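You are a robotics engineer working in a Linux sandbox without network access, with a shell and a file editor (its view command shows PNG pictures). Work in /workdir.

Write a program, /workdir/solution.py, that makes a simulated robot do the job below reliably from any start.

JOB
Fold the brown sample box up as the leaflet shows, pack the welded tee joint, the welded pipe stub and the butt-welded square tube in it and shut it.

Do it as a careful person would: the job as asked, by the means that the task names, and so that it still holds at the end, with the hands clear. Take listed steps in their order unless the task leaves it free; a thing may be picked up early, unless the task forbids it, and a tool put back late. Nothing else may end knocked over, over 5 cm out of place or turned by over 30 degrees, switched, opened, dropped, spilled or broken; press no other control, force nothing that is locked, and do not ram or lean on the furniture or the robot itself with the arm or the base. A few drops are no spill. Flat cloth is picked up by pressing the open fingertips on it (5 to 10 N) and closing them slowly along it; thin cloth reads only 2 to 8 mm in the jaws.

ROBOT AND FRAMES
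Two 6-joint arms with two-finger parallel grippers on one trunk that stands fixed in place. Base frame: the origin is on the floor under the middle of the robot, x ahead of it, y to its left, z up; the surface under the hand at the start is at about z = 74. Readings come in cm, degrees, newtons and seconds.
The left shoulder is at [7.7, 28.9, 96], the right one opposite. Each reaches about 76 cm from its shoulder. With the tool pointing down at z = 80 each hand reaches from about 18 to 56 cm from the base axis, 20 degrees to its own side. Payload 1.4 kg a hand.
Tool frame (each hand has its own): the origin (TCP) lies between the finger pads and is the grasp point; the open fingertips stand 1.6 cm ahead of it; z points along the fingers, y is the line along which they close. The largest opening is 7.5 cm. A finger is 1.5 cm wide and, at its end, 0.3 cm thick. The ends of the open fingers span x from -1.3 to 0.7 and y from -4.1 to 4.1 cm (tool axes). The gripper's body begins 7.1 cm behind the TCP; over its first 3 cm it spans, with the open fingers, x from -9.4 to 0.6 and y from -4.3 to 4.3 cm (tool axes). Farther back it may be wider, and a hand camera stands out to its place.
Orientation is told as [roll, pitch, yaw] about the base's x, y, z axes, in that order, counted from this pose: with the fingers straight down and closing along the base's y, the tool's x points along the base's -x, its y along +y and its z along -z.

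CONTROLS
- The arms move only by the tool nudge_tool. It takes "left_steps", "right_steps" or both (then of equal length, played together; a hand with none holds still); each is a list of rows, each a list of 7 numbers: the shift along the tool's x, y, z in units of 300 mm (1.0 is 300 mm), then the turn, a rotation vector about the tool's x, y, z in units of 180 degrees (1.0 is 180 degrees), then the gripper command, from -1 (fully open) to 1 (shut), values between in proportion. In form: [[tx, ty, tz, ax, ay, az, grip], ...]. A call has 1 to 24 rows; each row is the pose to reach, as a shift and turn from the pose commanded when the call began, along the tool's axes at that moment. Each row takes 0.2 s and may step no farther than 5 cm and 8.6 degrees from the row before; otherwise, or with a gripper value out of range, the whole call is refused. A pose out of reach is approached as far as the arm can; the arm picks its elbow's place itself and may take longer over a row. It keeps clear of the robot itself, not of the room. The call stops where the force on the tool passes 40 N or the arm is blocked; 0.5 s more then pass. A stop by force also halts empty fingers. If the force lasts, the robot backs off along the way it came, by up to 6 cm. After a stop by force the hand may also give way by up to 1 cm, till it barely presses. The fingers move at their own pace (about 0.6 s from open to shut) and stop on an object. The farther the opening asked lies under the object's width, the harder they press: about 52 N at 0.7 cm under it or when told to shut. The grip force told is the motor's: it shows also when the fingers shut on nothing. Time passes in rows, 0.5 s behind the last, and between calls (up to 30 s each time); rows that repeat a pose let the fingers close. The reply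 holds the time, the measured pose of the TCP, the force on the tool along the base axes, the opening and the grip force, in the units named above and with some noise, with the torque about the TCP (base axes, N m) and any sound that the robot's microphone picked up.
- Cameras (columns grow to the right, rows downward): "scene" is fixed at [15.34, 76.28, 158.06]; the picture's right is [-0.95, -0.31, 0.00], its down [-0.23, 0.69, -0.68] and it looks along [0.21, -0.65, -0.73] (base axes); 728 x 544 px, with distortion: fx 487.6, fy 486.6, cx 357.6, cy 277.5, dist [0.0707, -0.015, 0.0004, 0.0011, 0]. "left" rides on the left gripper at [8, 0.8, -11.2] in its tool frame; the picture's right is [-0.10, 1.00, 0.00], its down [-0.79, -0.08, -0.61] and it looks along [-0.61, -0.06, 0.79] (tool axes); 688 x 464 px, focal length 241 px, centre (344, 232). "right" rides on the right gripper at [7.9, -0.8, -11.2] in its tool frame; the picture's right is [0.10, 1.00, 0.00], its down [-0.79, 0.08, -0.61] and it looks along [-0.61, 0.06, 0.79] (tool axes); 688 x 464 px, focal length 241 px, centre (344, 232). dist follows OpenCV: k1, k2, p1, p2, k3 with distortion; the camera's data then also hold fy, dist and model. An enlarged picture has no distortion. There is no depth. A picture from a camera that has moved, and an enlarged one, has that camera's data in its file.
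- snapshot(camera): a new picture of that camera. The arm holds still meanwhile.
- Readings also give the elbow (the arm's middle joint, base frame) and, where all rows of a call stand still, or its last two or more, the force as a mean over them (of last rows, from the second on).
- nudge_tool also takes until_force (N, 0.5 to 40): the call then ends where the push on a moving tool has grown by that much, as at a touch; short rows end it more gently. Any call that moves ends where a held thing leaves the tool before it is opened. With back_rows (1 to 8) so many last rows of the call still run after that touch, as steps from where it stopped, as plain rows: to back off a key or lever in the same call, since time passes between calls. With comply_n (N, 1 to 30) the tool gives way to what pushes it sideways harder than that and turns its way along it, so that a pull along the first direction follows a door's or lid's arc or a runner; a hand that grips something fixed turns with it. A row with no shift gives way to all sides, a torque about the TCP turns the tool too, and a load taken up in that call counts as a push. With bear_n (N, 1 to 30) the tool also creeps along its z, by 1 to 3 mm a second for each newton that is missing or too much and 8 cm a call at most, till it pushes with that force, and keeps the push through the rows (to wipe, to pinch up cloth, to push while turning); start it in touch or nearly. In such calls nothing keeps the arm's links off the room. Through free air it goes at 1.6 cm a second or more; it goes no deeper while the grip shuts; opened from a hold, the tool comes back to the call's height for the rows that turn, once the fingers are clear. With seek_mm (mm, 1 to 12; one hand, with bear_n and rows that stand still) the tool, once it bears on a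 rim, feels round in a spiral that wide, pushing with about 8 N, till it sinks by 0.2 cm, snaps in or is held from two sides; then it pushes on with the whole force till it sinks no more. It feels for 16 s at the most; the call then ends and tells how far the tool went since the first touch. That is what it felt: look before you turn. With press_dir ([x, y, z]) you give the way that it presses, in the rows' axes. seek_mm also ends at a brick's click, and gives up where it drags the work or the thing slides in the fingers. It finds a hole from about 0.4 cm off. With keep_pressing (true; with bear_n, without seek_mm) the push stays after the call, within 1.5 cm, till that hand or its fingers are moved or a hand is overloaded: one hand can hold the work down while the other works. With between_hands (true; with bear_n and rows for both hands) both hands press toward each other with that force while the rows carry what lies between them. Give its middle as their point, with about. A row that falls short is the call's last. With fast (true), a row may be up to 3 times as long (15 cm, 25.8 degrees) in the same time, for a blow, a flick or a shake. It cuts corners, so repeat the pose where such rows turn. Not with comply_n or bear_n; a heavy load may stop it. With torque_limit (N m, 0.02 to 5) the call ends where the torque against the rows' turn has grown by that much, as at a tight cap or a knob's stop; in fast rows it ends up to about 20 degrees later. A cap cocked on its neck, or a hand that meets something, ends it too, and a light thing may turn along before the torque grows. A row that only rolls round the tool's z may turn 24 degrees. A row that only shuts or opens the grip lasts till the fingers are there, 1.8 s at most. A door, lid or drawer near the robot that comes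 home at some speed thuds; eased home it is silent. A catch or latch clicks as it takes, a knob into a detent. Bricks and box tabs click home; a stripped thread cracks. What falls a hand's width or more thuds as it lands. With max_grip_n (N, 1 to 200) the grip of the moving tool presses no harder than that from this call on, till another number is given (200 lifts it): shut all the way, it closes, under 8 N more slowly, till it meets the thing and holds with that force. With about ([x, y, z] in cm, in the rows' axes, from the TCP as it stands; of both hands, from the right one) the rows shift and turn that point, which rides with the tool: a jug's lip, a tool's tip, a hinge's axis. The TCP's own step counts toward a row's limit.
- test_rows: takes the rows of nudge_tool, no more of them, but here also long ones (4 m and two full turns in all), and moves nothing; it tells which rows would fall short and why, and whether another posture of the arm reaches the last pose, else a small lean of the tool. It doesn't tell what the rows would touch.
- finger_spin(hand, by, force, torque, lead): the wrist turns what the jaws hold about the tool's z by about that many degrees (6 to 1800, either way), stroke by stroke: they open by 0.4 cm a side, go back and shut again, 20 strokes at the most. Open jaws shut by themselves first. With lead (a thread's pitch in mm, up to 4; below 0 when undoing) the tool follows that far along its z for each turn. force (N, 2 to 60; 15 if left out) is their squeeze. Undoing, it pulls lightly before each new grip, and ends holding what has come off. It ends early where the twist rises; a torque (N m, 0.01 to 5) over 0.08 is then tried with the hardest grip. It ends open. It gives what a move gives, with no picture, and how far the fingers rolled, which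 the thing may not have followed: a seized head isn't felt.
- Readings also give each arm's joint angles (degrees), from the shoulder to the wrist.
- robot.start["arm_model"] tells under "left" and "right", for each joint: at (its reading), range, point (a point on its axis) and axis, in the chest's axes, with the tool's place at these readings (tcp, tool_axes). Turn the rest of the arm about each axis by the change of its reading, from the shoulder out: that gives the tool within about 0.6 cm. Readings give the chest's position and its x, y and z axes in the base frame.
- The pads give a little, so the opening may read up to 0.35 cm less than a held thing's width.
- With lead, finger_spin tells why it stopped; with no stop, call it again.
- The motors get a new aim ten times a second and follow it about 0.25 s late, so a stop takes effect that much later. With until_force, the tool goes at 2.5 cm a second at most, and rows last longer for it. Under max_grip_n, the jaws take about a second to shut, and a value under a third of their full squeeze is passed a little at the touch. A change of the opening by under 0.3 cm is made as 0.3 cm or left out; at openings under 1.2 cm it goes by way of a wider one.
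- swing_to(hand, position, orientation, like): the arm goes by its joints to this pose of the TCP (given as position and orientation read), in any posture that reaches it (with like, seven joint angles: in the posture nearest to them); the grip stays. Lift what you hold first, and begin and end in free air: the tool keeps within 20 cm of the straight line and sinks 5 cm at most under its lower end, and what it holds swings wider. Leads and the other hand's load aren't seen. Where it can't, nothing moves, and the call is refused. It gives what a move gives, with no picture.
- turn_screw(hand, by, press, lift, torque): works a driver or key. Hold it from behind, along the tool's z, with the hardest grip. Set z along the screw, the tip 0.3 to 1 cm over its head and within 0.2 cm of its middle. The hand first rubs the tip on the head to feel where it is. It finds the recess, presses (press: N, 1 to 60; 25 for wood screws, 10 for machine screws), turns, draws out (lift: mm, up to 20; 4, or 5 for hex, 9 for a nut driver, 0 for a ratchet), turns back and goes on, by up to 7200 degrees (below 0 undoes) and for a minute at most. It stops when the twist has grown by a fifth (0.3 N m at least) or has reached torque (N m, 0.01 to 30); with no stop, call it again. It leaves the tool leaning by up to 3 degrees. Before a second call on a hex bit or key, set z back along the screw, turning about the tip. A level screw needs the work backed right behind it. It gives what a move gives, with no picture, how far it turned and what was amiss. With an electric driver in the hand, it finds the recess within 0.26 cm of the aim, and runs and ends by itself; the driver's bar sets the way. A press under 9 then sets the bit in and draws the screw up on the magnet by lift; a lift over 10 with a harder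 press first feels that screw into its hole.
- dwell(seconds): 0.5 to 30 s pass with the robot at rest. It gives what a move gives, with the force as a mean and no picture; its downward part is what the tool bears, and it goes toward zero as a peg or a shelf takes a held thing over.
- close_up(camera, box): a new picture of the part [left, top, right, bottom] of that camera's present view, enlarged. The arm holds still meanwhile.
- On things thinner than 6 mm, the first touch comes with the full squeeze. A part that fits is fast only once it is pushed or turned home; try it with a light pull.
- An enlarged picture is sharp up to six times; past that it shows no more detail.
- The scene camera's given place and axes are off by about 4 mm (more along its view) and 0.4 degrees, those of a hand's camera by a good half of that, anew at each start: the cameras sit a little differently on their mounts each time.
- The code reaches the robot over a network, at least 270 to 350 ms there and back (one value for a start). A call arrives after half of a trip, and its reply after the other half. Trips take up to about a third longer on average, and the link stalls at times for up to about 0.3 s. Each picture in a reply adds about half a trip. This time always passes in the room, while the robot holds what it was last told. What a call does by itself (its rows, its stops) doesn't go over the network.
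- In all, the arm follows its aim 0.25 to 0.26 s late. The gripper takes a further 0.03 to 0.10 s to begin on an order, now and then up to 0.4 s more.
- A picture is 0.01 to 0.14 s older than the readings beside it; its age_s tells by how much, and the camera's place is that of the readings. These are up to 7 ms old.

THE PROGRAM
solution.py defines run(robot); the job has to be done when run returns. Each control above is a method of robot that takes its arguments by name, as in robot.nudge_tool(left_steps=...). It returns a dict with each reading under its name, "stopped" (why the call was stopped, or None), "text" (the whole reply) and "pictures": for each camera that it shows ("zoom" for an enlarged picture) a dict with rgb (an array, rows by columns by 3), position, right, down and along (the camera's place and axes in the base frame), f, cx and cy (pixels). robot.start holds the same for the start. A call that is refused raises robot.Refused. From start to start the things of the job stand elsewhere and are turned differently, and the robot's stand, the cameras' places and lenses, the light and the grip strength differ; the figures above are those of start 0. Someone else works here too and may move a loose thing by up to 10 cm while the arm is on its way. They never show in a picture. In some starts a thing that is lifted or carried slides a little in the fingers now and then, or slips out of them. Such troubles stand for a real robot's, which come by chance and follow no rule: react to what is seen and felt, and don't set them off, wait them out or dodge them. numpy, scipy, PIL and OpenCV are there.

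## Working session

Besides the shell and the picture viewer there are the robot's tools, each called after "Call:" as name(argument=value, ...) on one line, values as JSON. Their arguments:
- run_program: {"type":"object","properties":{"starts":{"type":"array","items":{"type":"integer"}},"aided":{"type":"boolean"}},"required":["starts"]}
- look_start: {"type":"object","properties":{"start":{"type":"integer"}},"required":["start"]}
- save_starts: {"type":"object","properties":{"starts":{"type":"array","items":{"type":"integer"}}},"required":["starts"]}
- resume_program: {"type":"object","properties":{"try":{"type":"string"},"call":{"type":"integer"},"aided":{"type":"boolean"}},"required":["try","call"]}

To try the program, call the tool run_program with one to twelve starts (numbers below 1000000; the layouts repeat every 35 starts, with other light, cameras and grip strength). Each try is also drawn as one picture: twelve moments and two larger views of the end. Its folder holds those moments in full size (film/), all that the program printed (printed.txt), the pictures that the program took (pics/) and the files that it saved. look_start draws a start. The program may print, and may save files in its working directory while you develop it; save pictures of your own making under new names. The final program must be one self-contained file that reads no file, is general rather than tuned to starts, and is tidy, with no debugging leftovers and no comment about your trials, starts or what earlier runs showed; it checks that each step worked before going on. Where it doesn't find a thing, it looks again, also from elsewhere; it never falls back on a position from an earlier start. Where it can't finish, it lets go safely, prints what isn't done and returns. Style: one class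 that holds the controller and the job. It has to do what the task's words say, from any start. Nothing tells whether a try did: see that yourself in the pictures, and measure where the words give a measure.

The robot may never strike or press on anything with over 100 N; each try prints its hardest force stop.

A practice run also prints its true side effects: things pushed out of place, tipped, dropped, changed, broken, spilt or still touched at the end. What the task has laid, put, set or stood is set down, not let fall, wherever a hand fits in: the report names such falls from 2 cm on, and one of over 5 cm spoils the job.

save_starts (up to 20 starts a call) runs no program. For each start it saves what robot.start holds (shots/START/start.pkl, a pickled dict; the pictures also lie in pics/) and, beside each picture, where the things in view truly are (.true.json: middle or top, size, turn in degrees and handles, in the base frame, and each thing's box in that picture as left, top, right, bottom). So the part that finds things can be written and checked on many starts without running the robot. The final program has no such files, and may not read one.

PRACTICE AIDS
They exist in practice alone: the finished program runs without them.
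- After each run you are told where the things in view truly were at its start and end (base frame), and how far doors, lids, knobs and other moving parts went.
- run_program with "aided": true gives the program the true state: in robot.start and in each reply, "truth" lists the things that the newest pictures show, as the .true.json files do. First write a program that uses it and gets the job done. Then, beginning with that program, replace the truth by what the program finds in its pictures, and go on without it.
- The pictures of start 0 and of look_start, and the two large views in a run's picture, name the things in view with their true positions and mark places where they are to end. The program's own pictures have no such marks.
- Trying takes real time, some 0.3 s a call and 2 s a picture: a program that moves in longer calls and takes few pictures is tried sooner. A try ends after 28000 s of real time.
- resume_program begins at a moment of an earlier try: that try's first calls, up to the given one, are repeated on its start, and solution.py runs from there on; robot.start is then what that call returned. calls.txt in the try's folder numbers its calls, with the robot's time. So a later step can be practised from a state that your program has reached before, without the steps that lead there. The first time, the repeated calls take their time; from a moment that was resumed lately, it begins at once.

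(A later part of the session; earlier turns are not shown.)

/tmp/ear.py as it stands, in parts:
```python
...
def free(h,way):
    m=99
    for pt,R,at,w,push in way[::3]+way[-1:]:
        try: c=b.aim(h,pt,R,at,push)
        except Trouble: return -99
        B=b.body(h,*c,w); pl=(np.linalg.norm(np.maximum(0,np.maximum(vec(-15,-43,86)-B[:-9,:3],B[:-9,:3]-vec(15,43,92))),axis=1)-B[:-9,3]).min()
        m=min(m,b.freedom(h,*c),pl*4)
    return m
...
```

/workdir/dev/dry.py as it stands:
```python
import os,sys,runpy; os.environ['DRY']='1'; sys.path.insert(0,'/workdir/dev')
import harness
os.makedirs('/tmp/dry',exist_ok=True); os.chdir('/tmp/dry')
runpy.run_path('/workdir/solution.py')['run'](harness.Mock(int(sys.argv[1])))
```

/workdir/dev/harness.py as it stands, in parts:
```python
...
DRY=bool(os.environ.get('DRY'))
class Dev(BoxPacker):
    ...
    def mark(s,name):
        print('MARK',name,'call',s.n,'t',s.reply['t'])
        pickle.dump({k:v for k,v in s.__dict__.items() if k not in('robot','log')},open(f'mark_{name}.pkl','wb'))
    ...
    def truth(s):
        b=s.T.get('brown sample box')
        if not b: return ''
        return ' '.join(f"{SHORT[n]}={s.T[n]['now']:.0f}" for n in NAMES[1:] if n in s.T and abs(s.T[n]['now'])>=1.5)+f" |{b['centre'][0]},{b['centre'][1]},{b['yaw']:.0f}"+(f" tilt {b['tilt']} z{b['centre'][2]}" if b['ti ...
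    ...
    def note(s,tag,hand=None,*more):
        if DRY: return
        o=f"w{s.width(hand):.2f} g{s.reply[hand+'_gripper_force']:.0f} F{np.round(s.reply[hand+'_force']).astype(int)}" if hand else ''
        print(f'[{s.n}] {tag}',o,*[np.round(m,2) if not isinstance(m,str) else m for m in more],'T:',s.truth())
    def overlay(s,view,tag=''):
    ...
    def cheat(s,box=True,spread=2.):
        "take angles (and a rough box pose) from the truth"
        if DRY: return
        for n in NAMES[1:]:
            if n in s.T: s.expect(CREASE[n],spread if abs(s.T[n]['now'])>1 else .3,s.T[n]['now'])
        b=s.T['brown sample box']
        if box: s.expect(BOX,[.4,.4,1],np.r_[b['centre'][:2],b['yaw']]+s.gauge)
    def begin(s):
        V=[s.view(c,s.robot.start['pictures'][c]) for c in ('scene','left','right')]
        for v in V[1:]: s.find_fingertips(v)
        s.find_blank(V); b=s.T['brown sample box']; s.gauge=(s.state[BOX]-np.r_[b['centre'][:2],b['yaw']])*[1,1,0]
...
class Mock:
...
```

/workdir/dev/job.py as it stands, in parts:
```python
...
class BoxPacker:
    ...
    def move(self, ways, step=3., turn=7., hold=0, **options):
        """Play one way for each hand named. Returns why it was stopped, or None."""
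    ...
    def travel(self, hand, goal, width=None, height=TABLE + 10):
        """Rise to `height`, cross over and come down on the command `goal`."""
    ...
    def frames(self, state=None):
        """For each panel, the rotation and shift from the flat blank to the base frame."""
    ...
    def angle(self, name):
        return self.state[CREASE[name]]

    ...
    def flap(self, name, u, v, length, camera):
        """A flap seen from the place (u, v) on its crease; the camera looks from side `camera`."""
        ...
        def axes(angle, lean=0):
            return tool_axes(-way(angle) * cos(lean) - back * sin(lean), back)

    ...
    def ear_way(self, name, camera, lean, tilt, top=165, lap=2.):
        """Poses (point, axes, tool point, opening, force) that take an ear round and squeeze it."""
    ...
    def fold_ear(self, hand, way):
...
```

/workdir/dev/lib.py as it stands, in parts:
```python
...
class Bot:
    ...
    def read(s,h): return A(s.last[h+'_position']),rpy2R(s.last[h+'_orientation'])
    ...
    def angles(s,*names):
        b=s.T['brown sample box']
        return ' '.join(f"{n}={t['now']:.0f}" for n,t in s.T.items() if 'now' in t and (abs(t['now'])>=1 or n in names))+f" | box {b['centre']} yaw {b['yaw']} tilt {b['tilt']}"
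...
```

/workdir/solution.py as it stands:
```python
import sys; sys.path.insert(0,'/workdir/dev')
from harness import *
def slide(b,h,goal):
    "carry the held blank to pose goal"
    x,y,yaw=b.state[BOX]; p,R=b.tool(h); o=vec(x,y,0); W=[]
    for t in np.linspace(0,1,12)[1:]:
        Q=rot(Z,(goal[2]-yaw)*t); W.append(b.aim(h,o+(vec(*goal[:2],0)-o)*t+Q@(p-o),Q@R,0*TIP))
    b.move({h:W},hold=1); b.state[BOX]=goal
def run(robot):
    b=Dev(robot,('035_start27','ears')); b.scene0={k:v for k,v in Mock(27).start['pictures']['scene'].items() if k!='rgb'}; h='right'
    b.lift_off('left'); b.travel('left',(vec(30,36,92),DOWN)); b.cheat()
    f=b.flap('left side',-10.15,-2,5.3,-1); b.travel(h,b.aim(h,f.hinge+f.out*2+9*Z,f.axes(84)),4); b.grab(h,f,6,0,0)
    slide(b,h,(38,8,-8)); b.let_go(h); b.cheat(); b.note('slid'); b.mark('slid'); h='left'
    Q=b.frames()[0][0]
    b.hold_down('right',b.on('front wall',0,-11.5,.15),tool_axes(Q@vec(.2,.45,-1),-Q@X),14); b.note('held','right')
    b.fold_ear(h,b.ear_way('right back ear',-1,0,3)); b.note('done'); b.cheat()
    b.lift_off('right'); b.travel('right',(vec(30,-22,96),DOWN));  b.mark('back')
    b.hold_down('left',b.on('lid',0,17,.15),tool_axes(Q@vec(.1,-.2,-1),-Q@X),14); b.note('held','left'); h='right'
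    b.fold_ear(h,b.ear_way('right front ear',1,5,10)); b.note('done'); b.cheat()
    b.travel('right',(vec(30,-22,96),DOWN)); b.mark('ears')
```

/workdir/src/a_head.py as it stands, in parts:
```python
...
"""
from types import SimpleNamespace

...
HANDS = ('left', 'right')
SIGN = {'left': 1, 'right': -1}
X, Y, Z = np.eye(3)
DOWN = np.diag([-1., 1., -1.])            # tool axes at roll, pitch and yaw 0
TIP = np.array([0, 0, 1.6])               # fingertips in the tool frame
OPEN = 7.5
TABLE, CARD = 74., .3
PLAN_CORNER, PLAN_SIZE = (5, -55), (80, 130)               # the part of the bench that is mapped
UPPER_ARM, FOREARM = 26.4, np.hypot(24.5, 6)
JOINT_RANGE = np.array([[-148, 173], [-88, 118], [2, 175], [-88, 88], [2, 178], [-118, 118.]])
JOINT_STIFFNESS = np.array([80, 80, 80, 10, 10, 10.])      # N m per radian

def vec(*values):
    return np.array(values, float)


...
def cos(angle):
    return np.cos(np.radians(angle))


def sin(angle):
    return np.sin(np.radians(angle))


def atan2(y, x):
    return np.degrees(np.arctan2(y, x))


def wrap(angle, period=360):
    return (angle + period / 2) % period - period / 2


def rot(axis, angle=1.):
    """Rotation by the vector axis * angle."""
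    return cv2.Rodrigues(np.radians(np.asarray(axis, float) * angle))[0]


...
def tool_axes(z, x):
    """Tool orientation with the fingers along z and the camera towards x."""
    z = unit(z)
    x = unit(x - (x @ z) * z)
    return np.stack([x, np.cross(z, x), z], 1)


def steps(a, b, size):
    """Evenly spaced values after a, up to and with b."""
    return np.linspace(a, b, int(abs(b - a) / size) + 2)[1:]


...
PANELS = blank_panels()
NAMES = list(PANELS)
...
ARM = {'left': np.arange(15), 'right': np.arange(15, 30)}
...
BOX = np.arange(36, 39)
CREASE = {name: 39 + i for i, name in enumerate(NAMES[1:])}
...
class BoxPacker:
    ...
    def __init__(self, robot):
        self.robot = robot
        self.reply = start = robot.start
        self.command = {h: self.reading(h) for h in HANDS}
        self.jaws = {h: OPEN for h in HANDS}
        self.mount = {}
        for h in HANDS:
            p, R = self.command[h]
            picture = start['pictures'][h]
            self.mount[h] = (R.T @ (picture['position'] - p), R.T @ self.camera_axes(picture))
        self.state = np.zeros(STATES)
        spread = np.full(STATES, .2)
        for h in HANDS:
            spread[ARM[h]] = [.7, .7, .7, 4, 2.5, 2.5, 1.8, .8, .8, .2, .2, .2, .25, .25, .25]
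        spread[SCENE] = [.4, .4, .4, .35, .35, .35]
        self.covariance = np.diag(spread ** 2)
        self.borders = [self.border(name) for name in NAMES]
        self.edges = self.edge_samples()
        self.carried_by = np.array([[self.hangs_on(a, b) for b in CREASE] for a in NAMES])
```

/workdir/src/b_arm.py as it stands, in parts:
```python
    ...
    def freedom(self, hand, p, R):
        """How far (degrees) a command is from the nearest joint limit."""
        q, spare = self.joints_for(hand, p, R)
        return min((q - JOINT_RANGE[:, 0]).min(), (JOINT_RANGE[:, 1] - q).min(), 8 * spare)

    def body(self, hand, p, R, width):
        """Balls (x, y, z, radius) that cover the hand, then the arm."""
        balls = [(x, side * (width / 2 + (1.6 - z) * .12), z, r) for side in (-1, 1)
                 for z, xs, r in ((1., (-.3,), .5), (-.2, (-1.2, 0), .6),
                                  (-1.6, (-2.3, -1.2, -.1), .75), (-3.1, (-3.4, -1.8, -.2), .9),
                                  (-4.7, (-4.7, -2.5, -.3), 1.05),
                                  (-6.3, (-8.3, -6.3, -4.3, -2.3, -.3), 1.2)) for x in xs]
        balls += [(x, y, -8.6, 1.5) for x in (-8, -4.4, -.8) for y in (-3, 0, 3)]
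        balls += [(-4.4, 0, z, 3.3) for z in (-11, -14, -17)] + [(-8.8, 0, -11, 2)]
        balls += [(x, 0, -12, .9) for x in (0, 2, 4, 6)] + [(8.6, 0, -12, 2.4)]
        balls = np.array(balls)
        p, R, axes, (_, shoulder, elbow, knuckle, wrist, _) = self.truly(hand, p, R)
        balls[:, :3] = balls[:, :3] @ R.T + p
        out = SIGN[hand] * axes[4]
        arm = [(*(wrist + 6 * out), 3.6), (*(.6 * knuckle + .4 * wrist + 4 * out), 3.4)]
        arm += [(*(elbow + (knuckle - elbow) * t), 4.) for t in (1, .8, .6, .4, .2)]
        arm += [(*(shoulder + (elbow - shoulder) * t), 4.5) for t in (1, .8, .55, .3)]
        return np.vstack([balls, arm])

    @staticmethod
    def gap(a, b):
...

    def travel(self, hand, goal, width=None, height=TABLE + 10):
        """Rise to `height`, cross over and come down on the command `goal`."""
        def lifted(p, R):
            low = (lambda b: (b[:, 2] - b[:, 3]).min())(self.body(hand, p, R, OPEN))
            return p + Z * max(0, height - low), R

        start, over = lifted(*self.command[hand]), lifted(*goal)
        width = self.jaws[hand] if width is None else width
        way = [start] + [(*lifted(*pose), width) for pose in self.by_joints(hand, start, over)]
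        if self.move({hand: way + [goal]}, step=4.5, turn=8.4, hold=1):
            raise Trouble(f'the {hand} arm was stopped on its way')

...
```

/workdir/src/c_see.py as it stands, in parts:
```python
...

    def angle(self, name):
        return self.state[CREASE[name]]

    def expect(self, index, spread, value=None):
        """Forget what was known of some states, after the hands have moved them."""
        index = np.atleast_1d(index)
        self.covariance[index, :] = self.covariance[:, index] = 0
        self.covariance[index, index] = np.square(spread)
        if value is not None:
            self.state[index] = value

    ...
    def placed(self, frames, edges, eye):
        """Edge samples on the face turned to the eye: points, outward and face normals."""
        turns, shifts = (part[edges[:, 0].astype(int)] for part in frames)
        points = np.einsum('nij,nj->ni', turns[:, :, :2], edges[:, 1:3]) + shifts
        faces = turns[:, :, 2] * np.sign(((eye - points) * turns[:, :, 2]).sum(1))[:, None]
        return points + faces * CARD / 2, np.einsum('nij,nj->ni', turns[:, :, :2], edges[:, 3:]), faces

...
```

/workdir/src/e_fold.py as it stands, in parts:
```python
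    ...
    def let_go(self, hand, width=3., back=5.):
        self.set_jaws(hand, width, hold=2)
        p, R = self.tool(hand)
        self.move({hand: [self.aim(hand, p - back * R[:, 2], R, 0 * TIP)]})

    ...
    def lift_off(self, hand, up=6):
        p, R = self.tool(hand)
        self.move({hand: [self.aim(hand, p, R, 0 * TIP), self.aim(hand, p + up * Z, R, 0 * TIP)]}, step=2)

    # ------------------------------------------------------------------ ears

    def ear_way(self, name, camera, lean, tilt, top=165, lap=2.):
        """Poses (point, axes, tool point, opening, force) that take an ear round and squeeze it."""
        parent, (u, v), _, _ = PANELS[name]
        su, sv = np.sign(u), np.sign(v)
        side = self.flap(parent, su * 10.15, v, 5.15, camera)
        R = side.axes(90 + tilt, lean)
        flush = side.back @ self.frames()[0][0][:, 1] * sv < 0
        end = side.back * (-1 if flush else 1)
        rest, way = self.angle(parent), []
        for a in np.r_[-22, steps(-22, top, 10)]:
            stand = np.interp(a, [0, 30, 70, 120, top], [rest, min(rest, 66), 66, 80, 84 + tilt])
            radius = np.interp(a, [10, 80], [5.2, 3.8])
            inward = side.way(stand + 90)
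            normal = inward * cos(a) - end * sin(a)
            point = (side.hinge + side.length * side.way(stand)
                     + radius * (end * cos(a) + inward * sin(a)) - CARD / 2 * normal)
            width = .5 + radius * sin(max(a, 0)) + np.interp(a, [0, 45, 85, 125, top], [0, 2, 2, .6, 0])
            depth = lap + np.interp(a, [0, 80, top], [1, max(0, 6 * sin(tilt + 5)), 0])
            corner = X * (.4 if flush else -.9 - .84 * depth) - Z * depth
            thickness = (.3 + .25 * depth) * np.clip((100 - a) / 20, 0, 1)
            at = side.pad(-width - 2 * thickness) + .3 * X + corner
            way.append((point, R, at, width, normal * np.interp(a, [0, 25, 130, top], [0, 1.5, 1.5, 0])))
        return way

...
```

Call:
resume_program(try="035_start27", call=82, aided=true)

```text
start 27: the program ran to its end; ended at 308 s after 33 calls; force stops 0; side effects: sample box lid is still touched; picture: runs/036_start27/film.png
truly, at the start (base frame, cm): brown sample box middle [42.6, 14.8, 74.1], turned 8.0 degrees; welded tee joint middle [27.0, -19.1, 75.3], turned 24.0 degrees; brown sample box inside top [42.5, 15.0, 74.3], turned 8.0 degrees; welded pipe stub middle [38.2, -19.8, 75.3], turned 172.0 degrees; butt-welded square tube middle [48.7, -13.4, 75.2], turned 116.0 degrees; brown sample box inner wall middle [44.8, -2.3, 74.1], turned to -0.0 degrees (shut 90.0, open 0.0); brown sample box left front ear middle [31.4, 2.0, 74.1], turned to -0.0 degrees (shut 90.0, open 0.0); brown sample box wall top middle [44.4, 0.7, 74.1], turned to -0.0 degrees (shut 90.0, open 0.0); brown sample box left side middle [29.9, 13.2, 74.1], turned to 0.0 degrees (shut 90.0, open 0.0); brown sample box front wall middle [44.1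, 3.6, 74.1], turned to -0.0 degrees (shut 90.0, open 0.0); brown sample box left back ear middle [28.4, 24.3, 74.1], turned to 0.0 degrees (shut 90.0, open 0.0); brown sample box back wall middle [41.1, 26.1, 74.1], turned to -0.0 degrees (shut 90.0, open 0.0); brown sample box right front ear middle [56.7, 5.4, 74.1], turned to -0.0 degrees (shut 90.0, open 0.0); brown sample box left lid wing middle [27.9, 35.6, 74.1], turned to 0.0 degrees (shut 90.0, open 0.0); brown sample box right side middle [55.3, 16.5, 74.1], turned to 0.0 degrees (shut 90.0, open 0.0); brown sample box lid middle [39.6, 36.8, 74.1], turned to 0.0 degrees (shut 90.0, open 0.0)
truly, at the end (base frame, cm): brown sample box middle [38.8, 8.0, 74.2], turned -7.0 degrees; welded tee joint middle [27.0, -19.1, 75.3], turned 24.0 degrees; brown sample box inside top [38.8, 8.1, 74.3], turned -7.0 degrees; welded pipe stub middle [38.2, -19.8, 75.3], turned 172.0 degrees; butt-welded square tube middle [48.1, -16.3, 75.2], turned 139.0 degrees; brown sample box lid middle [41.5, 29.9, 74.1], turned to 0.1 degrees (shut 90.0, open 0.0); brown sample box back wall middle [40.2, 19.2, 74.1], turned to -0.1 degrees (shut 90.0, open 0.0); brown sample box right back ear middle [50.8, 17.8, 76.7], turned to 1.3 degrees (shut 90.0, open 0.0); brown sample box right lid wing middle [53.3, 28.8, 74.2], turned to 0.6 degrees (shut 90.0, open 0.0); brown sample box left back ear middle [31.1, 18.0, 77.8], turned to 76.0 degrees (shut 90.0, open 0.0); brown sample box left lid wing middle [29.9, 31.7, 74.2], turned to 0.5 degrees (shut 90.0, open 0.0); brown sample box lid flap middle [42.8, 40.2, 74.2], turned to 0.0 degrees (shut 90.0, open 0.0); brown sample box right side middle [49.5, 6.6, 76.7], turned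 to 76.4 degrees (shut 90.0, open 0.0); brown sample box left side middle [27.4, 9.4, 76.5], turned to 61.7 degrees (shut 90.0, open 0.0); brown sample box inner wall middle [36.6, -9.2, 74.2], turned to 0.1 degrees (shut 90.0, open 0.0); brown sample box wall top middle [37.0, -6.3, 74.2], turned to 0.3 degrees (shut 90.0, open 0.0)
truly, parts that move: brown sample box inner wall turns from 90 (shut) to 0 (open) degrees: -0 at the start, -0 to 0.1 on the way, 0.1 at the end; brown sample box left front ear turns from 90 (shut) to 0 (open) degrees: -0 at the start, -0 to 147.7 on the way, 77.1 at the end; brown sample box wall top turns from 90 (shut) to 0 (open) degrees: -0 at the start, -0 to 0.3 on the way, 0.3 at the end; brown sample box left side turns from 90 (shut) to 0 (open) degrees: 0 at the start, 0 to 90.3 on the way, 61.7 at the end; brown sample box front wall turns from 90 (shut) to 0 (open) degrees: -0 at the start, -0.1 to 0.5 on the way, 0.4 at the end; brown sample box left back ear turns from 90 (shut) to 0 (open) degrees: 0 at the start, 0 to 147 on the way, 76 at the end; brown sample box back wall turns from 90 (shut) to 0 (open) degrees: -0 at the start, -1.4 to 0.2 on the way, -0.1 at the end; brown sample box right front ear turns from 90 (shut) to 0 (open) degrees: -0 at the start, -1.2 to 5.6 on the way, -0.5 at the end
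[87] landed w3.21 g0 F[ 2  5 -1] [-0.76  0.24  0.22] T: LS=58 LFE=77 LBE=76 RS=76 RFE=5 |42.2,8.9,-1
[88] grabbed w0.25 g21 F[-2 -3  0] 2.6 T: LS=82 LFE=77 LBE=76 RS=76 RFE=5 |42.0,9.1,-1 tilt 1 z74.4
[91] slid  T: LS=62 LFE=77 LBE=76 RS=76 RFE=5 |38.7,7.9,-7
MARK slid call 91 t 242.7
[94] held w0.00 g40 F[ 3 -1 13] T: LS=62 LFE=77 LBE=76 RS=76 |38.8,8.0,-7
[98] ear w3.95 g0 F[-2  1  1] T: LS=62 LFE=77 LBE=76 RS=76 |38.8,8.0,-7
[99] ear w6.06 g0 F[-1  0  0] T: LS=62 LFE=77 LBE=76 RS=76 |38.8,8.0,-7
[100] ear w4.20 g0 F[1 0 0] T: LS=62 LFE=77 LBE=76 RS=76 |38.8,8.0,-7
[101] ear w1.50 g1 F[0 1 0] T: LS=62 LFE=77 LBE=76 RS=81 |38.8,8.0,-7
[102] done  T: LS=62 LFE=77 LBE=76 RS=76 |38.8,8.0,-7
MARK back call 104 t 277.7
[107] held w0.00 g37 F[ 1 -1 12] T: LS=62 LFE=77 LBE=76 RS=76 |38.8,8.0,-7
[110] ear w3.97 g0 F[0 0 0] T: LS=62 LFE=77 LBE=76 RS=76 |38.8,8.0,-7
[111] ear w6.33 g0 F[-2 -1  0] T: LS=62 LFE=77 LBE=76 RS=76 |38.8,8.0,-7
[112] ear w4.22 g0 F[8 6 0] T: LS=62 LFE=77 LBE=76 RS=76 |38.8,8.0,-7
[113] ear w1.52 g0 F[-1 -2  0] T: LS=62 LFE=77 LBE=76 RS=84 |38.8,8.0,-7
[114] done  T: LS=62 LFE=77 LBE=76 RS=76 |38.8,8.0,-7
MARK ears call 115 t 307.8
```

```bash
cd /workdir; python3 - <<'E'
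s=open('src/e_fold.py').read()
s=s.replace("top=165, lap=2.):","top=165, lap=2., radius=4.):").replace("\n            radius = np.interp(a, [10, 80], [5.2, 3.8])","")
s=s.replace("[1, max(0, 6 * sin(tilt + 5)), 0]","[.3, max(0, 6 * sin(tilt + 5)), 0]")
open('src/e_fold.py','w').write(s)
s=open('solution.py').read()
s=s.replace("('035_start27','ears')); ","('036_start27','slid')); ").replace("h='right'\n    b.lift_off('left')","h='left'\n    b.lift_off('left')")
a=s.index("    b.lift_off('left')"); e=s.index("    Q=b.frames")
s=s[:a]+s[e:]
s=s.replace("'right back ear',-1,0,3","'right back ear',1,0,5").replace("'right front ear',1,5,10","'right front ear',1,15,8")
open('solution.py','w').write(s)
E
python3 dev/dry.py 27
```

```text
MARK back call 103 t 242.7
MARK ears call 114 t 242.7
```

Call:
resume_program(try="036_start27", call=91, aided=true)

```text
start 27: the program ran to its end; ended at 307 s after 23 calls; force stops 0; side effects: sample box lid is still touched; picture: runs/037_start27/film.png
truly, at the start (base frame, cm): brown sample box middle [42.6, 14.8, 74.1], turned 8.0 degrees; welded tee joint middle [27.0, -19.1, 75.3], turned 24.0 degrees; brown sample box inside top [42.5, 15.0, 74.3], turned 8.0 degrees; welded pipe stub middle [38.2, -19.8, 75.3], turned 172.0 degrees; butt-welded square tube middle [48.7, -13.4, 75.2], turned 116.0 degrees; brown sample box inner wall middle [44.8, -2.3, 74.1], turned to -0.0 degrees (shut 90.0, open 0.0); brown sample box left front ear middle [31.4, 2.0, 74.1], turned to -0.0 degrees (shut 90.0, open 0.0); brown sample box wall top middle [44.4, 0.7, 74.1], turned to -0.0 degrees (shut 90.0, open 0.0); brown sample box left side middle [29.9, 13.2, 74.1], turned to 0.0 degrees (shut 90.0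, open 0.0); brown sample box front wall middle [44.1, 3.6, 74.1], turned to -0.0 degrees (shut 90.0, open 0.0); brown sample box left back ear middle [28.4, 24.3, 74.1], turned to 0.0 degrees (shut 90.0, open 0.0); brown sample box back wall middle [41.1, 26.1, 74.1], turned to -0.0 degrees (shut 90.0, open 0.0); brown sample box right front ear middle [56.7, 5.4, 74.1], turned to -0.0 degrees (shut 90.0, open 0.0); brown sample box left lid wing middle [27.9, 35.6, 74.1], turned to 0.0 degrees (shut 90.0, open 0.0); brown sample box right side middle [55.3, 16.5, 74.1], turned to 0.0 degrees (shut 90.0, open 0.0); brown sample box lid middle [39.6, 36.8, 74.1], turned to 0.0 degrees (shut 90.0, open 0.0)
truly, at the end (base frame, cm): brown sample box middle [38.1, 8.1, 74.2], turned -8.0 degrees; welded tee joint middle [27.0, -19.1, 75.3], turned 24.0 degrees; brown sample box inside top [38.1, 8.2, 74.3], turned -8.0 degrees; welded pipe stub middle [38.2, -19.8, 75.3], turned 172.0 degrees; butt-welded square tube middle [48.0, -16.4, 75.2], turned 139.0 degrees; brown sample box lid middle [41.0, 30.0, 74.1], turned to 0.1 degrees (shut 90.0, open 0.0); brown sample box back wall middle [39.6, 19.3, 74.1], turned to -0.0 degrees (shut 90.0, open 0.0); brown sample box right back ear middle [50.2, 17.8, 76.7], turned to 1.3 degrees (shut 90.0, open 0.0); brown sample box left back ear middle [30.4, 18.2, 77.8], turned to 76.0 degrees (shut 90.0, open 0.0); brown sample box right lid wing middle [52.7, 28.8, 74.2], turned to 0.6 degrees (shut 90.0, open 0.0); brown sample box left lid wing middle [29.4, 31.9, 74.2], turned to 0.5 degrees (shut 90.0, open 0.0); brown sample box lid flap middle [42.3, 40.3, 74.2], turned to 0.2 degrees (shut 90.0, open 0.0); brown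 sample box right side middle [48.8, 6.7, 76.7], turned to 76.4 degrees (shut 90.0, open 0.0); brown sample box left side middle [26.8, 9.5, 76.5], turned to 61.5 degrees (shut 90.0, open 0.0); brown sample box inner wall middle [35.8, -9.0, 74.2], turned to 0.1 degrees (shut 90.0, open 0.0); brown sample box wall top middle [36.2, -6.1, 74.2], turned to 0.3 degrees (shut 90.0, open 0.0)
truly, parts that move: brown sample box inner wall turns from 90 (shut) to 0 (open) degrees: -0 at the start, -0 to 0.1 on the way, 0.1 at the end; brown sample box left front ear turns from 90 (shut) to 0 (open) degrees: -0 at the start, -0 to 77.2 on the way, 77 at the end; brown sample box wall top turns from 90 (shut) to 0 (open) degrees: -0 at the start, -0 to 0.3 on the way, 0.3 at the end; brown sample box left side turns from 90 (shut) to 0 (open) degrees: 0 at the start, 0 to 81.5 on the way, 61.5 at the end; brown sample box front wall turns from 90 (shut) to 0 (open) degrees: -0 at the start, -0.1 to 0.2 on the way, -0.1 at the end; brown sample box left back ear turns from 90 (shut) to 0 (open) degrees: 0 at the start, 0 to 76.1 on the way, 76 at the end; brown sample box back wall turns from 90 (shut) to 0 (open) degrees: -0 at the start, -0.6 to 0.2 on the way, -0 at the end; brown sample box right front ear turns from 90 (shut) to 0 (open) degrees: -0 at the start, -0 to 7.6 on the way, 1.1 at the end
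[94] held w0.00 g40 F[ 1 -1 13] T: LS=62 LFE=77 LBE=76 RS=76 |38.8,8.0,-7
[97] ear w3.50 g0 F[-2  1  1] T: LS=62 LFE=77 LBE=76 RS=84 RBE=6 |38.8,8.0,-7
[98] ear w6.50 g0 F[ 2  1 -1] T: LS=62 LFE=77 LBE=76 RS=100 RBE=3 |38.8,8.0,-7
[99] ear w4.33 g0 F[ 4  1 -1] T: LS=62 LFE=77 LBE=76 RS=109 |38.8,8.0,-7
[100] ear w1.50 g0 F[-2  2  1] T: LS=62 LFE=77 LBE=76 RS=100 |38.8,8.0,-7
[101] done  T: LS=62 LFE=77 LBE=76 RS=77 |38.5,8.1,-6
MARK back call 103 t 275.7
[106] held w0.00 g40 F[ 0  0 14] T: LS=62 LFE=77 LBE=76 RS=76 |38.5,8.1,-6
[109] ear w3.53 g0 F[-8 -4  1] T: LS=62 LFE=77 LBE=76 RS=80 RFE=7 |38.5,8.1,-6
[110] ear w6.50 g0 F[ 0 -2  2] T: LS=62 LFE=77 LBE=76 RS=92 RFE=8 |38.5,8.1,-6
[111] ear w4.35 g0 F[-1 -2  0] T: LS=62 LFE=77 LBE=76 RS=109 RFE=4 |38.5,8.1,-6
[112] ear w1.50 g0 F[ 1 -2  2] T: LS=62 LFE=77 LBE=76 RS=104 RFE=2 |38.5,8.1,-6
[113] done  T: LS=62 LFE=77 LBE=76 RS=77 |38.1,8.1,-8
MARK ears call 114 t 306.5
```

```bash
cd /workdir
python3 - <<'E'
s=open('solution.py').read()
s=s.replace("    Q=b.frames()[0][0]\n","""    Q=b.frames()[0][0]
""").replace("    b.fold_ear(h,b.ear_way('right back ear'","""    f=b.flap('right side',10.15,5,5.3,-1); R=f.axes(95); b.travel(h,b.aim(h,f.hinge-f.out*1+7*Z,R),0)
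    b.move({h:[b.aim(h,f.hinge-f.out*1+2.5*Z,R),b.aim(h,f.hinge+f.out*2.3+2.3*Z,R,TIP,f.out*2)]},step=1,hold=2); b.note('pushed',h); b.move({h:[b.aim(h,f.hinge-f.out*1+2.5*Z,R),b.aim(h,f.hinge-f.out*1+8*Z,R)]},step=1.5); b.cheat(); b.note('lowered')
    b.fold_ear(h,b.ear_way('right back ear'""")
open('solution.py','w').write(s)
E
python3 dev/dry.py 27
```

```text
MARK back call 107 t 242.7
MARK ears call 118 t 242.7
```

Call:
resume_program(try="036_start27", call=91, aided=true)

```text
start 27: the program ran to its end; ended at 320 s after 27 calls; force stops 0; side effects: sample box lid is still touched; picture: runs/038_start27/film.png
truly, at the start (base frame, cm): brown sample box middle [42.6, 14.8, 74.1], turned 8.0 degrees; welded tee joint middle [27.0, -19.1, 75.3], turned 24.0 degrees; brown sample box inside top [42.5, 15.0, 74.3], turned 8.0 degrees; welded pipe stub middle [38.2, -19.8, 75.3], turned 172.0 degrees; butt-welded square tube middle [48.7, -13.4, 75.2], turned 116.0 degrees; brown sample box inner wall middle [44.8, -2.3, 74.1], turned to -0.0 degrees (shut 90.0, open 0.0); brown sample box left front ear middle [31.4, 2.0, 74.1], turned to -0.0 degrees (shut 90.0, open 0.0); brown sample box wall top middle [44.4, 0.7, 74.1], turned to -0.0 degrees (shut 90.0, open 0.0); brown sample box left side middle [29.9, 13.2, 74.1], turned to 0.0 degrees (shut 90.0, open 0.0); brown sample box front wall middle [44.1, 3.6, 74.1], turned to -0.0 degrees (shut 90.0, open 0.0); brown sample box left back ear middle [28.4, 24.3, 74.1], turned to 0.0 degrees (shut 90.0, open 0.0); brown sample box back wall middle [41.1, 26.1, 74.1], turned to -0.0 degrees (shut 90.0, open 0.0); brown sample box right front ear middle [56.7, 5.4, 74.1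], turned to -0.0 degrees (shut 90.0, open 0.0); brown sample box left lid wing middle [27.9, 35.6, 74.1], turned to 0.0 degrees (shut 90.0, open 0.0); brown sample box right side middle [55.3, 16.5, 74.1], turned to 0.0 degrees (shut 90.0, open 0.0); brown sample box lid middle [39.6, 36.8, 74.1], turned to 0.0 degrees (shut 90.0, open 0.0)
truly, at the end (base frame, cm): brown sample box middle [38.2, 8.2, 74.2], turned -7.0 degrees; welded tee joint middle [27.0, -19.1, 75.3], turned 24.0 degrees; brown sample box inside top [38.2, 8.3, 74.3], turned -7.0 degrees; welded pipe stub middle [38.2, -19.8, 75.3], turned 172.0 degrees; butt-welded square tube middle [48.0, -16.4, 75.2], turned 139.0 degrees; brown sample box lid middle [40.9, 30.1, 74.1], turned to 0.1 degrees (shut 90.0, open 0.0); brown sample box back wall middle [39.6, 19.4, 74.1], turned to -0.0 degrees (shut 90.0, open 0.0); brown sample box right back ear middle [50.2, 18.0, 76.7], turned to 1.3 degrees (shut 90.0, open 0.0); brown sample box right lid wing middle [52.6, 29.0, 74.2], turned to 0.6 degrees (shut 90.0, open 0.0); brown sample box left back ear middle [30.4, 18.2, 77.8], turned to 76.0 degrees (shut 90.0, open 0.0); brown sample box left lid wing middle [29.3, 31.9, 74.2], turned to 0.5 degrees (shut 90.0, open 0.0); brown sample box lid flap middle [42.2, 40.4, 74.2], turned to 0.2 degrees (shut 90.0, open 0.0); brown sample box right side middle [48.8, 6.8, 76.7], turned to 76.4 degrees (shut 90.0, open 0.0); brown sample box left side middle [26.8, 9.6, 76.5], turned to 61.5 degrees (shut 90.0, open 0.0); brown sample box inner wall middle [36.0, -9.0, 74.2], turned to 0.1 degrees (shut 90.0, open 0.0); brown sample box wall top middle [36.4, -6.1, 74.2], turned to 0.3 degrees (shut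 90.0, open 0.0)
truly, parts that move: brown sample box inner wall turns from 90 (shut) to 0 (open) degrees: -0 at the start, -0 to 0.1 on the way, 0.1 at the end; brown sample box left front ear turns from 90 (shut) to 0 (open) degrees: -0 at the start, -0 to 77.1 on the way, 77 at the end; brown sample box wall top turns from 90 (shut) to 0 (open) degrees: -0 at the start, -0 to 0.3 on the way, 0.3 at the end; brown sample box left side turns from 90 (shut) to 0 (open) degrees: 0 at the start, 0 to 61.7 on the way, 61.5 at the end; brown sample box front wall turns from 90 (shut) to 0 (open) degrees: -0 at the start, -0.2 to 0.2 on the way, -0.2 at the end; brown sample box left back ear turns from 90 (shut) to 0 (open) degrees: 0 at the start, 0 to 76.1 on the way, 76 at the end; brown sample box back wall turns from 90 (shut) to 0 (open) degrees: -0 at the start, -0.6 to -0 on the way, -0 at the end; brown sample box right front ear turns from 90 (shut) to 0 (open) degrees: -0 at the start, -0 to 8.2 on the way, 1 at the end
[94] held w0.00 g40 F[ 1 -1 13] T: LS=62 LFE=77 LBE=76 RS=76 |38.8,8.0,-7
[96] pushed w0.00 g41 F[-4  1  1] T: LS=62 LFE=77 LBE=76 RS=43 |38.8,8.1,-7
[97] lowered  T: LS=62 LFE=77 LBE=76 RS=60 |38.8,8.1,-7
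[101] ear w3.57 g0 F[-1  1 -1] T: LS=62 LFE=77 LBE=76 RS=77 RBE=6 |38.8,8.1,-7
[102] ear w6.48 g0 F[ 3  0 -1] T: LS=62 LFE=77 LBE=76 RS=99 RBE=4 |38.8,8.1,-7
[103] ear w4.33 g0 F[3 1 0] T: LS=62 LFE=77 LBE=76 RS=108 |38.8,8.1,-7
[104] ear w1.50 g0 F[ 6 -1  0] T: LS=62 LFE=77 LBE=76 RS=100 |38.8,8.1,-7
[105] done  T: LS=62 LFE=77 LBE=76 RS=77 |38.5,8.2,-6
MARK back call 107 t 288.7
[110] held w0.00 g40 F[-1  0 14] T: LS=62 LFE=77 LBE=76 RS=76 |38.5,8.2,-6
[113] ear w3.53 g0 F[-2 -3  1] T: LS=62 LFE=77 LBE=76 RS=80 RFE=8 |38.5,8.2,-6
[114] ear w6.50 g0 F[-3 -4  3] T: LS=62 LFE=77 LBE=76 RS=92 RFE=7 |38.5,8.2,-6
[115] ear w4.35 g0 F[6 3 0] T: LS=62 LFE=77 LBE=76 RS=108 RFE=4 |38.5,8.2,-6
[116] ear w1.48 g0 F[ 0 -2  1] T: LS=62 LFE=77 LBE=76 RS=105 RFE=2 |38.5,8.2,-6
[117] done  T: LS=62 LFE=77 LBE=76 RS=78 |38.2,8.2,-7
MARK ears call 118 t 319.5
```

```bash
cd /workdir
python3 - <<'E'
s=open('src/e_fold.py').read()
s=s[:s.index('    # ------------------------------------------------------------------ ears')]+'''    # ------------------------------------------------------------------ pinching and turning

    def bent(self, angles):
        """The state with some creases at other angles."""
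        state = self.state.copy()
        state[[CREASE[name] for name in angles]] = list(angles.values())
        return state

    @staticmethod
    def grip(name, uv, out, camera, lean=0):
        """A pinch on a panel at uv, from direction `out`, given in the blank's own axes."""
        out = vec(*out, 0)
        back = camera * np.cross(out, Z)
        return NAMES.index(name), vec(*uv, 0), tool_axes(-out * cos(lean) - back * sin(lean), back)

    def gripped(self, grip, state=None):
        """Place of the fingertips and tool axes for a pinch."""
        panel, spot, axes = grip
        turns, shifts = self.frames(state)
        return turns[panel] @ spot + shifts[panel], turns[panel] @ axes

    def pinch(self, hand, grip, state, width=4.):
        """Come down over a standing panel and shut the fingers, bringing it to `state`."""
        here, there, R = self.gripped(grip)[0], *self.gripped(grip, state)
        self.travel(hand, self.aim(hand, here - 4.5 * R[:, 2], R, PAD), width)
        self.move({hand: [self.aim(hand, here, R, PAD)]}, step=1.5, hold=1)
        self.move({hand: [(*self.aim(hand, here + (there - here) * t, R, PAD), width * (1 - t))
                          for t in steps(0, 1, .2)]}, hold=3)
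        self.note('pinched', hand)

    def carry(self, hand, grip, states, push=1.5):
        """Take the box through these states by a pinched panel, bearing down on the bench."""
        self.move({hand: [self.aim(hand, *self.gripped(grip, state), PAD, -push * Z)
                          for state in states]}, turn=6, hold=1)
        self.note('carried', hand)

'''
open('src/e_fold.py','w').write(s)
s=open('src/a_head.py').read()
s=s.replace("OPEN = 7.5\n","PAD = np.array([-.3, 0, 1.6])             # middle of their ends\nOPEN = 7.5\n")
open('src/a_head.py','w').write(s)
s=open('solution.py').read()
s=s[:s.index('def run')]+'''def ear(b,h,name,camera):
    side,(u,v),_,_=PANELS[name]; su,sv=np.sign(u),np.sign(v)
    g=b.grip(name,(su*(15.3-1.7),sv*12.3),(su,0),camera)
    S=lambda a:b.bent({side:87,name:a})
    b.pinch(h,g,S(b.angle(name)))
    b.carry(h,g,[S(a) for a in steps(0,70,10)],5); b.carry(h,g,[S(a) for a in steps(70,155,10)],5); b.carry(h,g,[S(a) for a in steps(155,90,10)],3)
    b.let_go(h,2.5,4); b.note('done'); b.cheat()
def run(robot):
    b=Dev(robot,('036_start27','slid')); b.scene0={k:v for k,v in Mock(27).start['pictures']['scene'].items() if k!='rgb'}; h='left'
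    b.lift_off('right'); b.travel('right',(vec(30,-22,96),DOWN))
    ear(b,'left','right back ear',-1); b.travel('left',(vec(30,36,92),DOWN)); b.mark('back')
    ear(b,'right','right front ear',1)
    b.travel('right',(vec(30,-22,96),DOWN)); b.mark('ears')
'''
open('solution.py','w').write(s)
E
python3 dev/dry.py 27
```

```text
MARK back call 103 t 242.7Traceback (most recent call last):
  File "/workdir/dev/dry.py", line 4, in <module>
    runpy.run_path('/workdir/solution.py')['run'](harness.Mock(int(sys.argv[1])))
    ~~~~~~~~~~~~~~~~~~~~~~~~~~~~~~~~~~~~~~~~~~~~~^^^^^^^^^^^^^^^^^^^^^^^^^^^^^^^^
  File "/workdir/solution.py", line 20, in run
    ear(b,'right','right front ear',1)
    ~~~^^^^^^^^^^^^^^^^^^^^^^^^^^^^^^^
  File "/workdir/solution.py", line 13, in ear
    b.pinch(h,g,S(b.angle(name)))
    ~~~~~~~^^^^^^^^^^^^^^^^^^^^^^
  File "/workdir/dev/job.py", line 798, in pinch
    self.travel(hand, self.aim(hand, here - 4.5 * R[:, 2], R, PAD), width)
                      ~~~~~~~~^^^^^^^^^^^^^^^^^^^^^^^^^^^^^^^^^^^^
  File "/workdir/dev/job.py", line 206, in aim
    raise Trouble(f'the {hand} hand cannot reach {point.round()}')
job.Trouble: the right hand cannot reach [48. -5. 82.]
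```

```bash
cd /workdir; python3 - <<'E'
s=open('src/b_arm.py').read()
a=s.index('    @staticmethod\n    def joints_for'); e=s.index('    @staticmethod\n    def pose_for')
s=s[:a]+'''    @staticmethod
    def joints_for(hand, p, R):
        """Joint angles for tool poses, and how much reach is to spare."""
        s = SIGN[hand]
        x, y, z = np.moveaxis(p - R @ vec(4.4, 0, 16.63) - vec(6, 30 * s, 96), -1, 0)
        azimuth = atan2(y, x)
        ahead = cos(azimuth)[..., None] * R[..., 0, :] + sin(azimuth)[..., None] * R[..., 1, :]
        aside = cos(azimuth)[..., None] * R[..., 1, :] - sin(azimuth)[..., None] * R[..., 0, :]
        pitch = atan2(ahead[..., 2], -R[..., 2, 2])
        sideways = atan2(aside[..., 2], np.hypot(ahead[..., 2], R[..., 2, 2]))
        out, up = np.hypot(x, y) - 2 - 7.4 * sin(pitch), z + 7.4 * cos(pitch)
        span = np.hypot(out, up)
        bend = np.degrees(np.arccos(np.clip(
            (span ** 2 - UPPER_ARM ** 2 - FOREARM ** 2) / (2 * UPPER_ARM * FOREARM), -1, 1)))
        shoulder = atan2(out, up) - atan2(FOREARM * sin(bend), UPPER_ARM + FOREARM * cos(bend))
        elbow = bend + atan2(6, 24.5)
        raised = cos(pitch) * R[..., 2, 0] - sin(pitch) * ahead[..., 0]
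        roll = atan2(-cos(sideways) * aside[..., 0] - sin(sideways) * raised,
                     -cos(pitch) * ahead[..., 0] - sin(pitch) * R[..., 2, 0])
        q = np.stack([-s * azimuth, shoulder, elbow, 180 - pitch - shoulder - elbow,
                      90 + s * sideways, s * roll], -1)
        return q, UPPER_ARM + FOREARM - span

'''+s[e:]
s=s.replace('''        return min((q - JOINT_RANGE[:, 0]).min(), (JOINT_RANGE[:, 1] - q).min(), 8 * spare)
''','''        return min((q - JOINT_RANGE[:, 0]).min(), (JOINT_RANGE[:, 1] - q).min(), 8 * spare)

    def ease(self, hand, points, R):
        """Room (degrees; a cm counts four) that the arm has with its fingertips at these poses."""
        errors = self.state[ARM[hand]]
        p = points - R @ PAD
        q, spare = self.joints_for(hand, p - errors[6:9], R)
        q = q - errors[:6]
        joints = np.minimum(q - JOINT_RANGE[:, 0], JOINT_RANGE[:, 1] - q).min(-1)
        balls = p[..., None, :] + HULL[:, :3] @ np.swapaxes(R, -1, -2)
        room = self.clearance(balls) - HULL[:, 3]
        bench = balls[..., 2:, 2] - HULL[2:, 3] - TABLE
        return np.min([joints, 8 * spare, 4 * room.min(-1), 4 * bench.min(-1)], 0)

    def clearance(self, points):
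        """Distance from the robot's own platform, the leaflet and the wall."""
        x, y, z = np.moveaxis(points, -1, 0)
        platform = np.hypot(np.maximum(x - 15, 0), np.maximum(abs(z - 89) - 3, 0))
        foot, slope, right_end = self.leaflet
        leaflet = np.maximum(foot + slope * y + .25 * (z - TABLE) - x, right_end - y)
        return np.min([platform, leaflet, y - self.bench_end], 0)
''')
s=s.replace('''    def travel(self, hand, goal, width=None, height=TABLE + 10):
        """Rise to `height`, cross over and come down on the command `goal`."""
''','''    def park(self, hand):
        goal = vec(*PARKED[hand]), rot(Z, -20 * SIGN[hand]) @ DOWN
        if np.linalg.norm(self.command[hand][0] - goal[0]) > 3:
            self.travel(hand, goal, OPEN)

    def travel(self, hand, goal, width=None):
        """Rise above the box, cross over and come down on the command `goal`."""
        height = max(self.corners()[:, 2].max() + 2.5, TABLE + 6)

''')
s=s.replace("lifted(*self.command[hand]), lifted(*goal)","lifted(*self.command[hand]), lifted(*goal)")
open('src/b_arm.py','w').write(s)
s=open('src/a_head.py').read()
s=s.replace("JOINT_STIFFNESS =","""PARKED = {'left': (26, 46, 98), 'right': (28, -26, 96)}
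HULL = np.array([[-.3, 3, 1, 1], [-.3, -3, 1, 1], [0, 3.2, -8.4, 1.4], [0, -3.2, -8.4, 1.4],
                 [-8.3, 3.2, -8, 1.6], [-8.3, -3.2, -8, 1.6], [8.6, 0, -12, 2.4],
                 [-4.4, 0, -16.6, 4.5]])                   # balls (x, y, z, radius) round a hand
JOINT_STIFFNESS =""")
s=s.replace("        self.borders =","        self.leaflet, self.bench_edge, self.bench_end, self.parts = (57, 0, -15), 31, -38, []\n        self.borders =")
open('src/a_head.py','w').write(s)
s=open('src/c_see.py').read()
s=s.replace('''    def angle(self, name):''','''    def corners(self, state=None):
        return np.vstack([corners @ R[:, :2].T + t
                          for (corners, _, _), R, t in zip(self.borders, *self.frames(state))])

    def angle(self, name):''')
open('src/c_see.py','w').write(s)
open('src/f_plan.py','w').write('''    # ------------------------------------------------------------------ choosing how and where

    def displaced(self, places, points, axes=None):
        """Points (and tool axes) that ride with the box, if it stood at each of `places`."""
        x, y, yaw = self.state[BOX]
        turns = Rotation.from_euler('z', places[:, 2:] - yaw, degrees=True).as_matrix()
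        points = (points - vec(x, y, 0)) @ np.swapaxes(turns, 1, 2) + places[:, None] * [1, 1, 0]
        return points if axes is None else (points, turns[:, None] @ axes)

    def free_places(self):
        """Places (x, y, yaw) to which the box can be slid without meeting anything."""
        here = self.state[BOX]
        places = np.stack(np.meshgrid(np.arange(30, 51, 1.5), np.arange(-2, 29, 3),
                                      np.arange(-28, 36, 7)), -1).reshape(-1, 3)
        places[:, 2] = here[2] + wrap(places[:, 2] - here[2])
        rim = self.placed(self.frames(), self.edges[::3], 200 * Z)[0]

        def room(places):
            points = self.displaced(places, rim)
            rooms = [self.clearance(points).min(1), points[..., 0].mean(1) - self.bench_edge - 4]
            rooms += [np.linalg.norm(points[..., :2] - part.centre, axis=-1).min(1) - part.radius
                      for part in self.parts]
            return np.array(rooms)

        needed = np.minimum(room(here[None]) - .2, 1.5)
        free = [(room(here + (places - here) * t) >= needed).all(0) for t in (.25, .5, .75, 1)]
        return places[np.all(free, 0)]

    def rate(self, option, places):
        """Score of a way of doing a step, for each place of the box."""
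        points, axes = (np.array(part) for part in zip(*option.poses))
        ease = self.ease(option.hand, *self.displaced(places, points, axes)).min(1)
        return np.minimum(ease, 8 + .1 * (ease - 8)) - option.cost

    def choose(self, options, slide=True):
        """The best of the ways that options() lists; the box is slid to where it goes well."""
        for _ in range(3 if slide else 0):
            here = self.state[BOX]
            places = np.vstack([here, self.free_places()])
            effort = np.linalg.norm((places - here) * [1, 1, .3], axis=1)
            scores = np.max([self.rate(option, places) for option in options()], 0)
            best = np.argmax(scores - 3 * (effort > 0) - .08 * effort)
            self.note('choose', None, scores[0], scores[best], places[best])
            if best == 0:
                break
            self.slide_box(places[best])
        option = max(options(), key=lambda option: self.rate(option, self.state[BOX][None])[0])
        self.note('chose', None, option.hand, str(option.tag), self.rate(option, self.state[BOX][None])[0])
        self.park(OTHER[option.hand])
        return option

    def slide_box(self, goal):
        """Pinch a raised side and slide the box to the place `goal`."""
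        options = []
        for name, su in (('left side', -1), ('right side', 1)):
            if self.angle(name) < 45:
                continue
            for hand, v, camera, lean, angle in product(HANDS, (-3, 0, 3), (-1, 1), (-20, 0, 20), (75, 86)):
                grip = self.grip(name, (su * 13.3, v), (su, 0), camera, lean)
                state = self.bent({name: max(angle, self.angle(name) + 6)})
                point, R = self.gripped(grip, state)
                options.append(SimpleNamespace(hand=hand, grip=grip, state=state,
                                               poses=[(point, R), (point + 6 * Z, R)],
                                               cost=abs(lean) / 20 + abs(v) / 10))
        here = self.state[BOX]
        for share in (1, .6, .3):
            places = here + np.linspace(0, share, 12)[:, None] * (goal - here)
            best = max(options, key=lambda option: self.rate(option, places).min())
            if self.rate(best, places).min() > 1:
                break
        self.park(OTHER[best.hand])
        self.pinch(best.hand, best.grip, best.state)
        states = np.tile(best.state, (len(places), 1))
        states[:, BOX] = places
        self.carry(best.hand, best.grip, states, push=0)
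        self.let_go(best.hand, 4.5)
        self.expect(BOX, [.8, .8, 2], places[-1])
        self.look(best.hand)

''')
s=open('src/a_head.py').read()
s=s.replace("from types import","from itertools import product\nfrom types import").replace("SIGN = {","OTHER = {'left': 'right', 'right': 'left'}\nSIGN = {")
open('src/a_head.py','w').write(s)
s=open('dev/harness.py').read()
s=s.replace("        if DRY: return\n        o=f","        if DRY and not tag.startswith('cho'): return\n        o=f").replace("'T:',s.truth())","*(() if tag.startswith('cho') else ('T:',s.truth())))")
s=s.replace("    def begin(s):","""    def look(s,hand=None): s.cheat()
    def room27(s):
        s.scene0={k:v for k,v in Mock(27).start['pictures']['scene'].items() if k!='rgb'}
        s.leaflet,s.bench_edge,s.bench_end=(60.5,-.07,-4),21,-45; s.parts=[SimpleNamespace(centre=vec(*c),radius=4) for c in((27,-19),(38,-20),(48,-16))]
    def begin(s):""")
open('dev/harness.py','w').write(s)
open('solution.py','w').write('''import sys; sys.path.insert(0,'/workdir/dev')
from harness import *
def ear(b,name):
    side,(u,v),_,_=PANELS[name]; su,sv=np.sign(u),np.sign(v)
    def options():
        for hand,camera,stand in product(HANDS,(-1,1),(80,88)):
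            g=b.grip(name,(su*(15.3-1.7),sv*12.3),(su,0),camera)
            P=[b.gripped(g,b.bent({side:stand,name:a})) for a in (0,40,80,120,155)]
            yield SimpleNamespace(hand=hand,grip=g,stand=stand,poses=P+[(p+6*Z,R) for p,R in P[:3:2]],cost=0,tag=(camera,stand))
    o=b.choose(options); h,g=o.hand,o.grip
    S=lambda a:b.bent({side:o.stand,name:a})
    b.pinch(h,g,S(b.angle(name)))
    b.carry(h,g,[S(a) for a in steps(0,70,10)],5); b.carry(h,g,[S(a) for a in steps(70,155,10)],5); b.carry(h,g,[S(a) for a in steps(155,90,10)],3)
    b.let_go(h,2.5,4); b.note('done'); b.cheat()
def run(robot):
    b=Dev(robot,('036_start27','slid')); b.room27()
    b.lift_off('right')
    ear(b,'right back ear'); b.mark('back')
    ear(b,'right front ear'); b.mark('ears')
''')
E
time python3 dev/dry.py 27
```

```text
[92] choose  8.2 8.2 [38.24  8.26 -7.  ]
[92] chose  left (-1, 88) 8.2
MARK back call 101 t 242.7
[101] choose  -8.21 9.78 [ 31.5  28.  -21. ]
[107] choose  9.78 9.78 [ 31.5  28.  -21. ]
[107] chose  left (1, 88) 9.78
MARK ears call 115 t 242.7
real	0m1.183s
user	0m1.281s
sys	0m0.076s
```

```bash
cd /workdir; sed -i 's/return np.minimum(ease, 8 + .1 \* (ease - 8)) - option.cost/return np.interp(ease, [-200, 8, 16], [-200, 8, 9]) - option.cost/; s/- .08 \* effort)/- .15 * effort)/' src/f_plan.py; python3 dev/dry.py 27
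```

```text
[92] choose  8.25 8.25 [38.24  8.26 -7.  ]
[92] chose  left (-1, 88) 8.25
MARK back call 101 t 242.7
[101] choose  -8.21 8.49 [33.  7. -7.]
[108] choose  8.49 8.49 [33.  7. -7.]
[108] chose  right (1, 88) 8.49
MARK ears call 116 t 242.7
```

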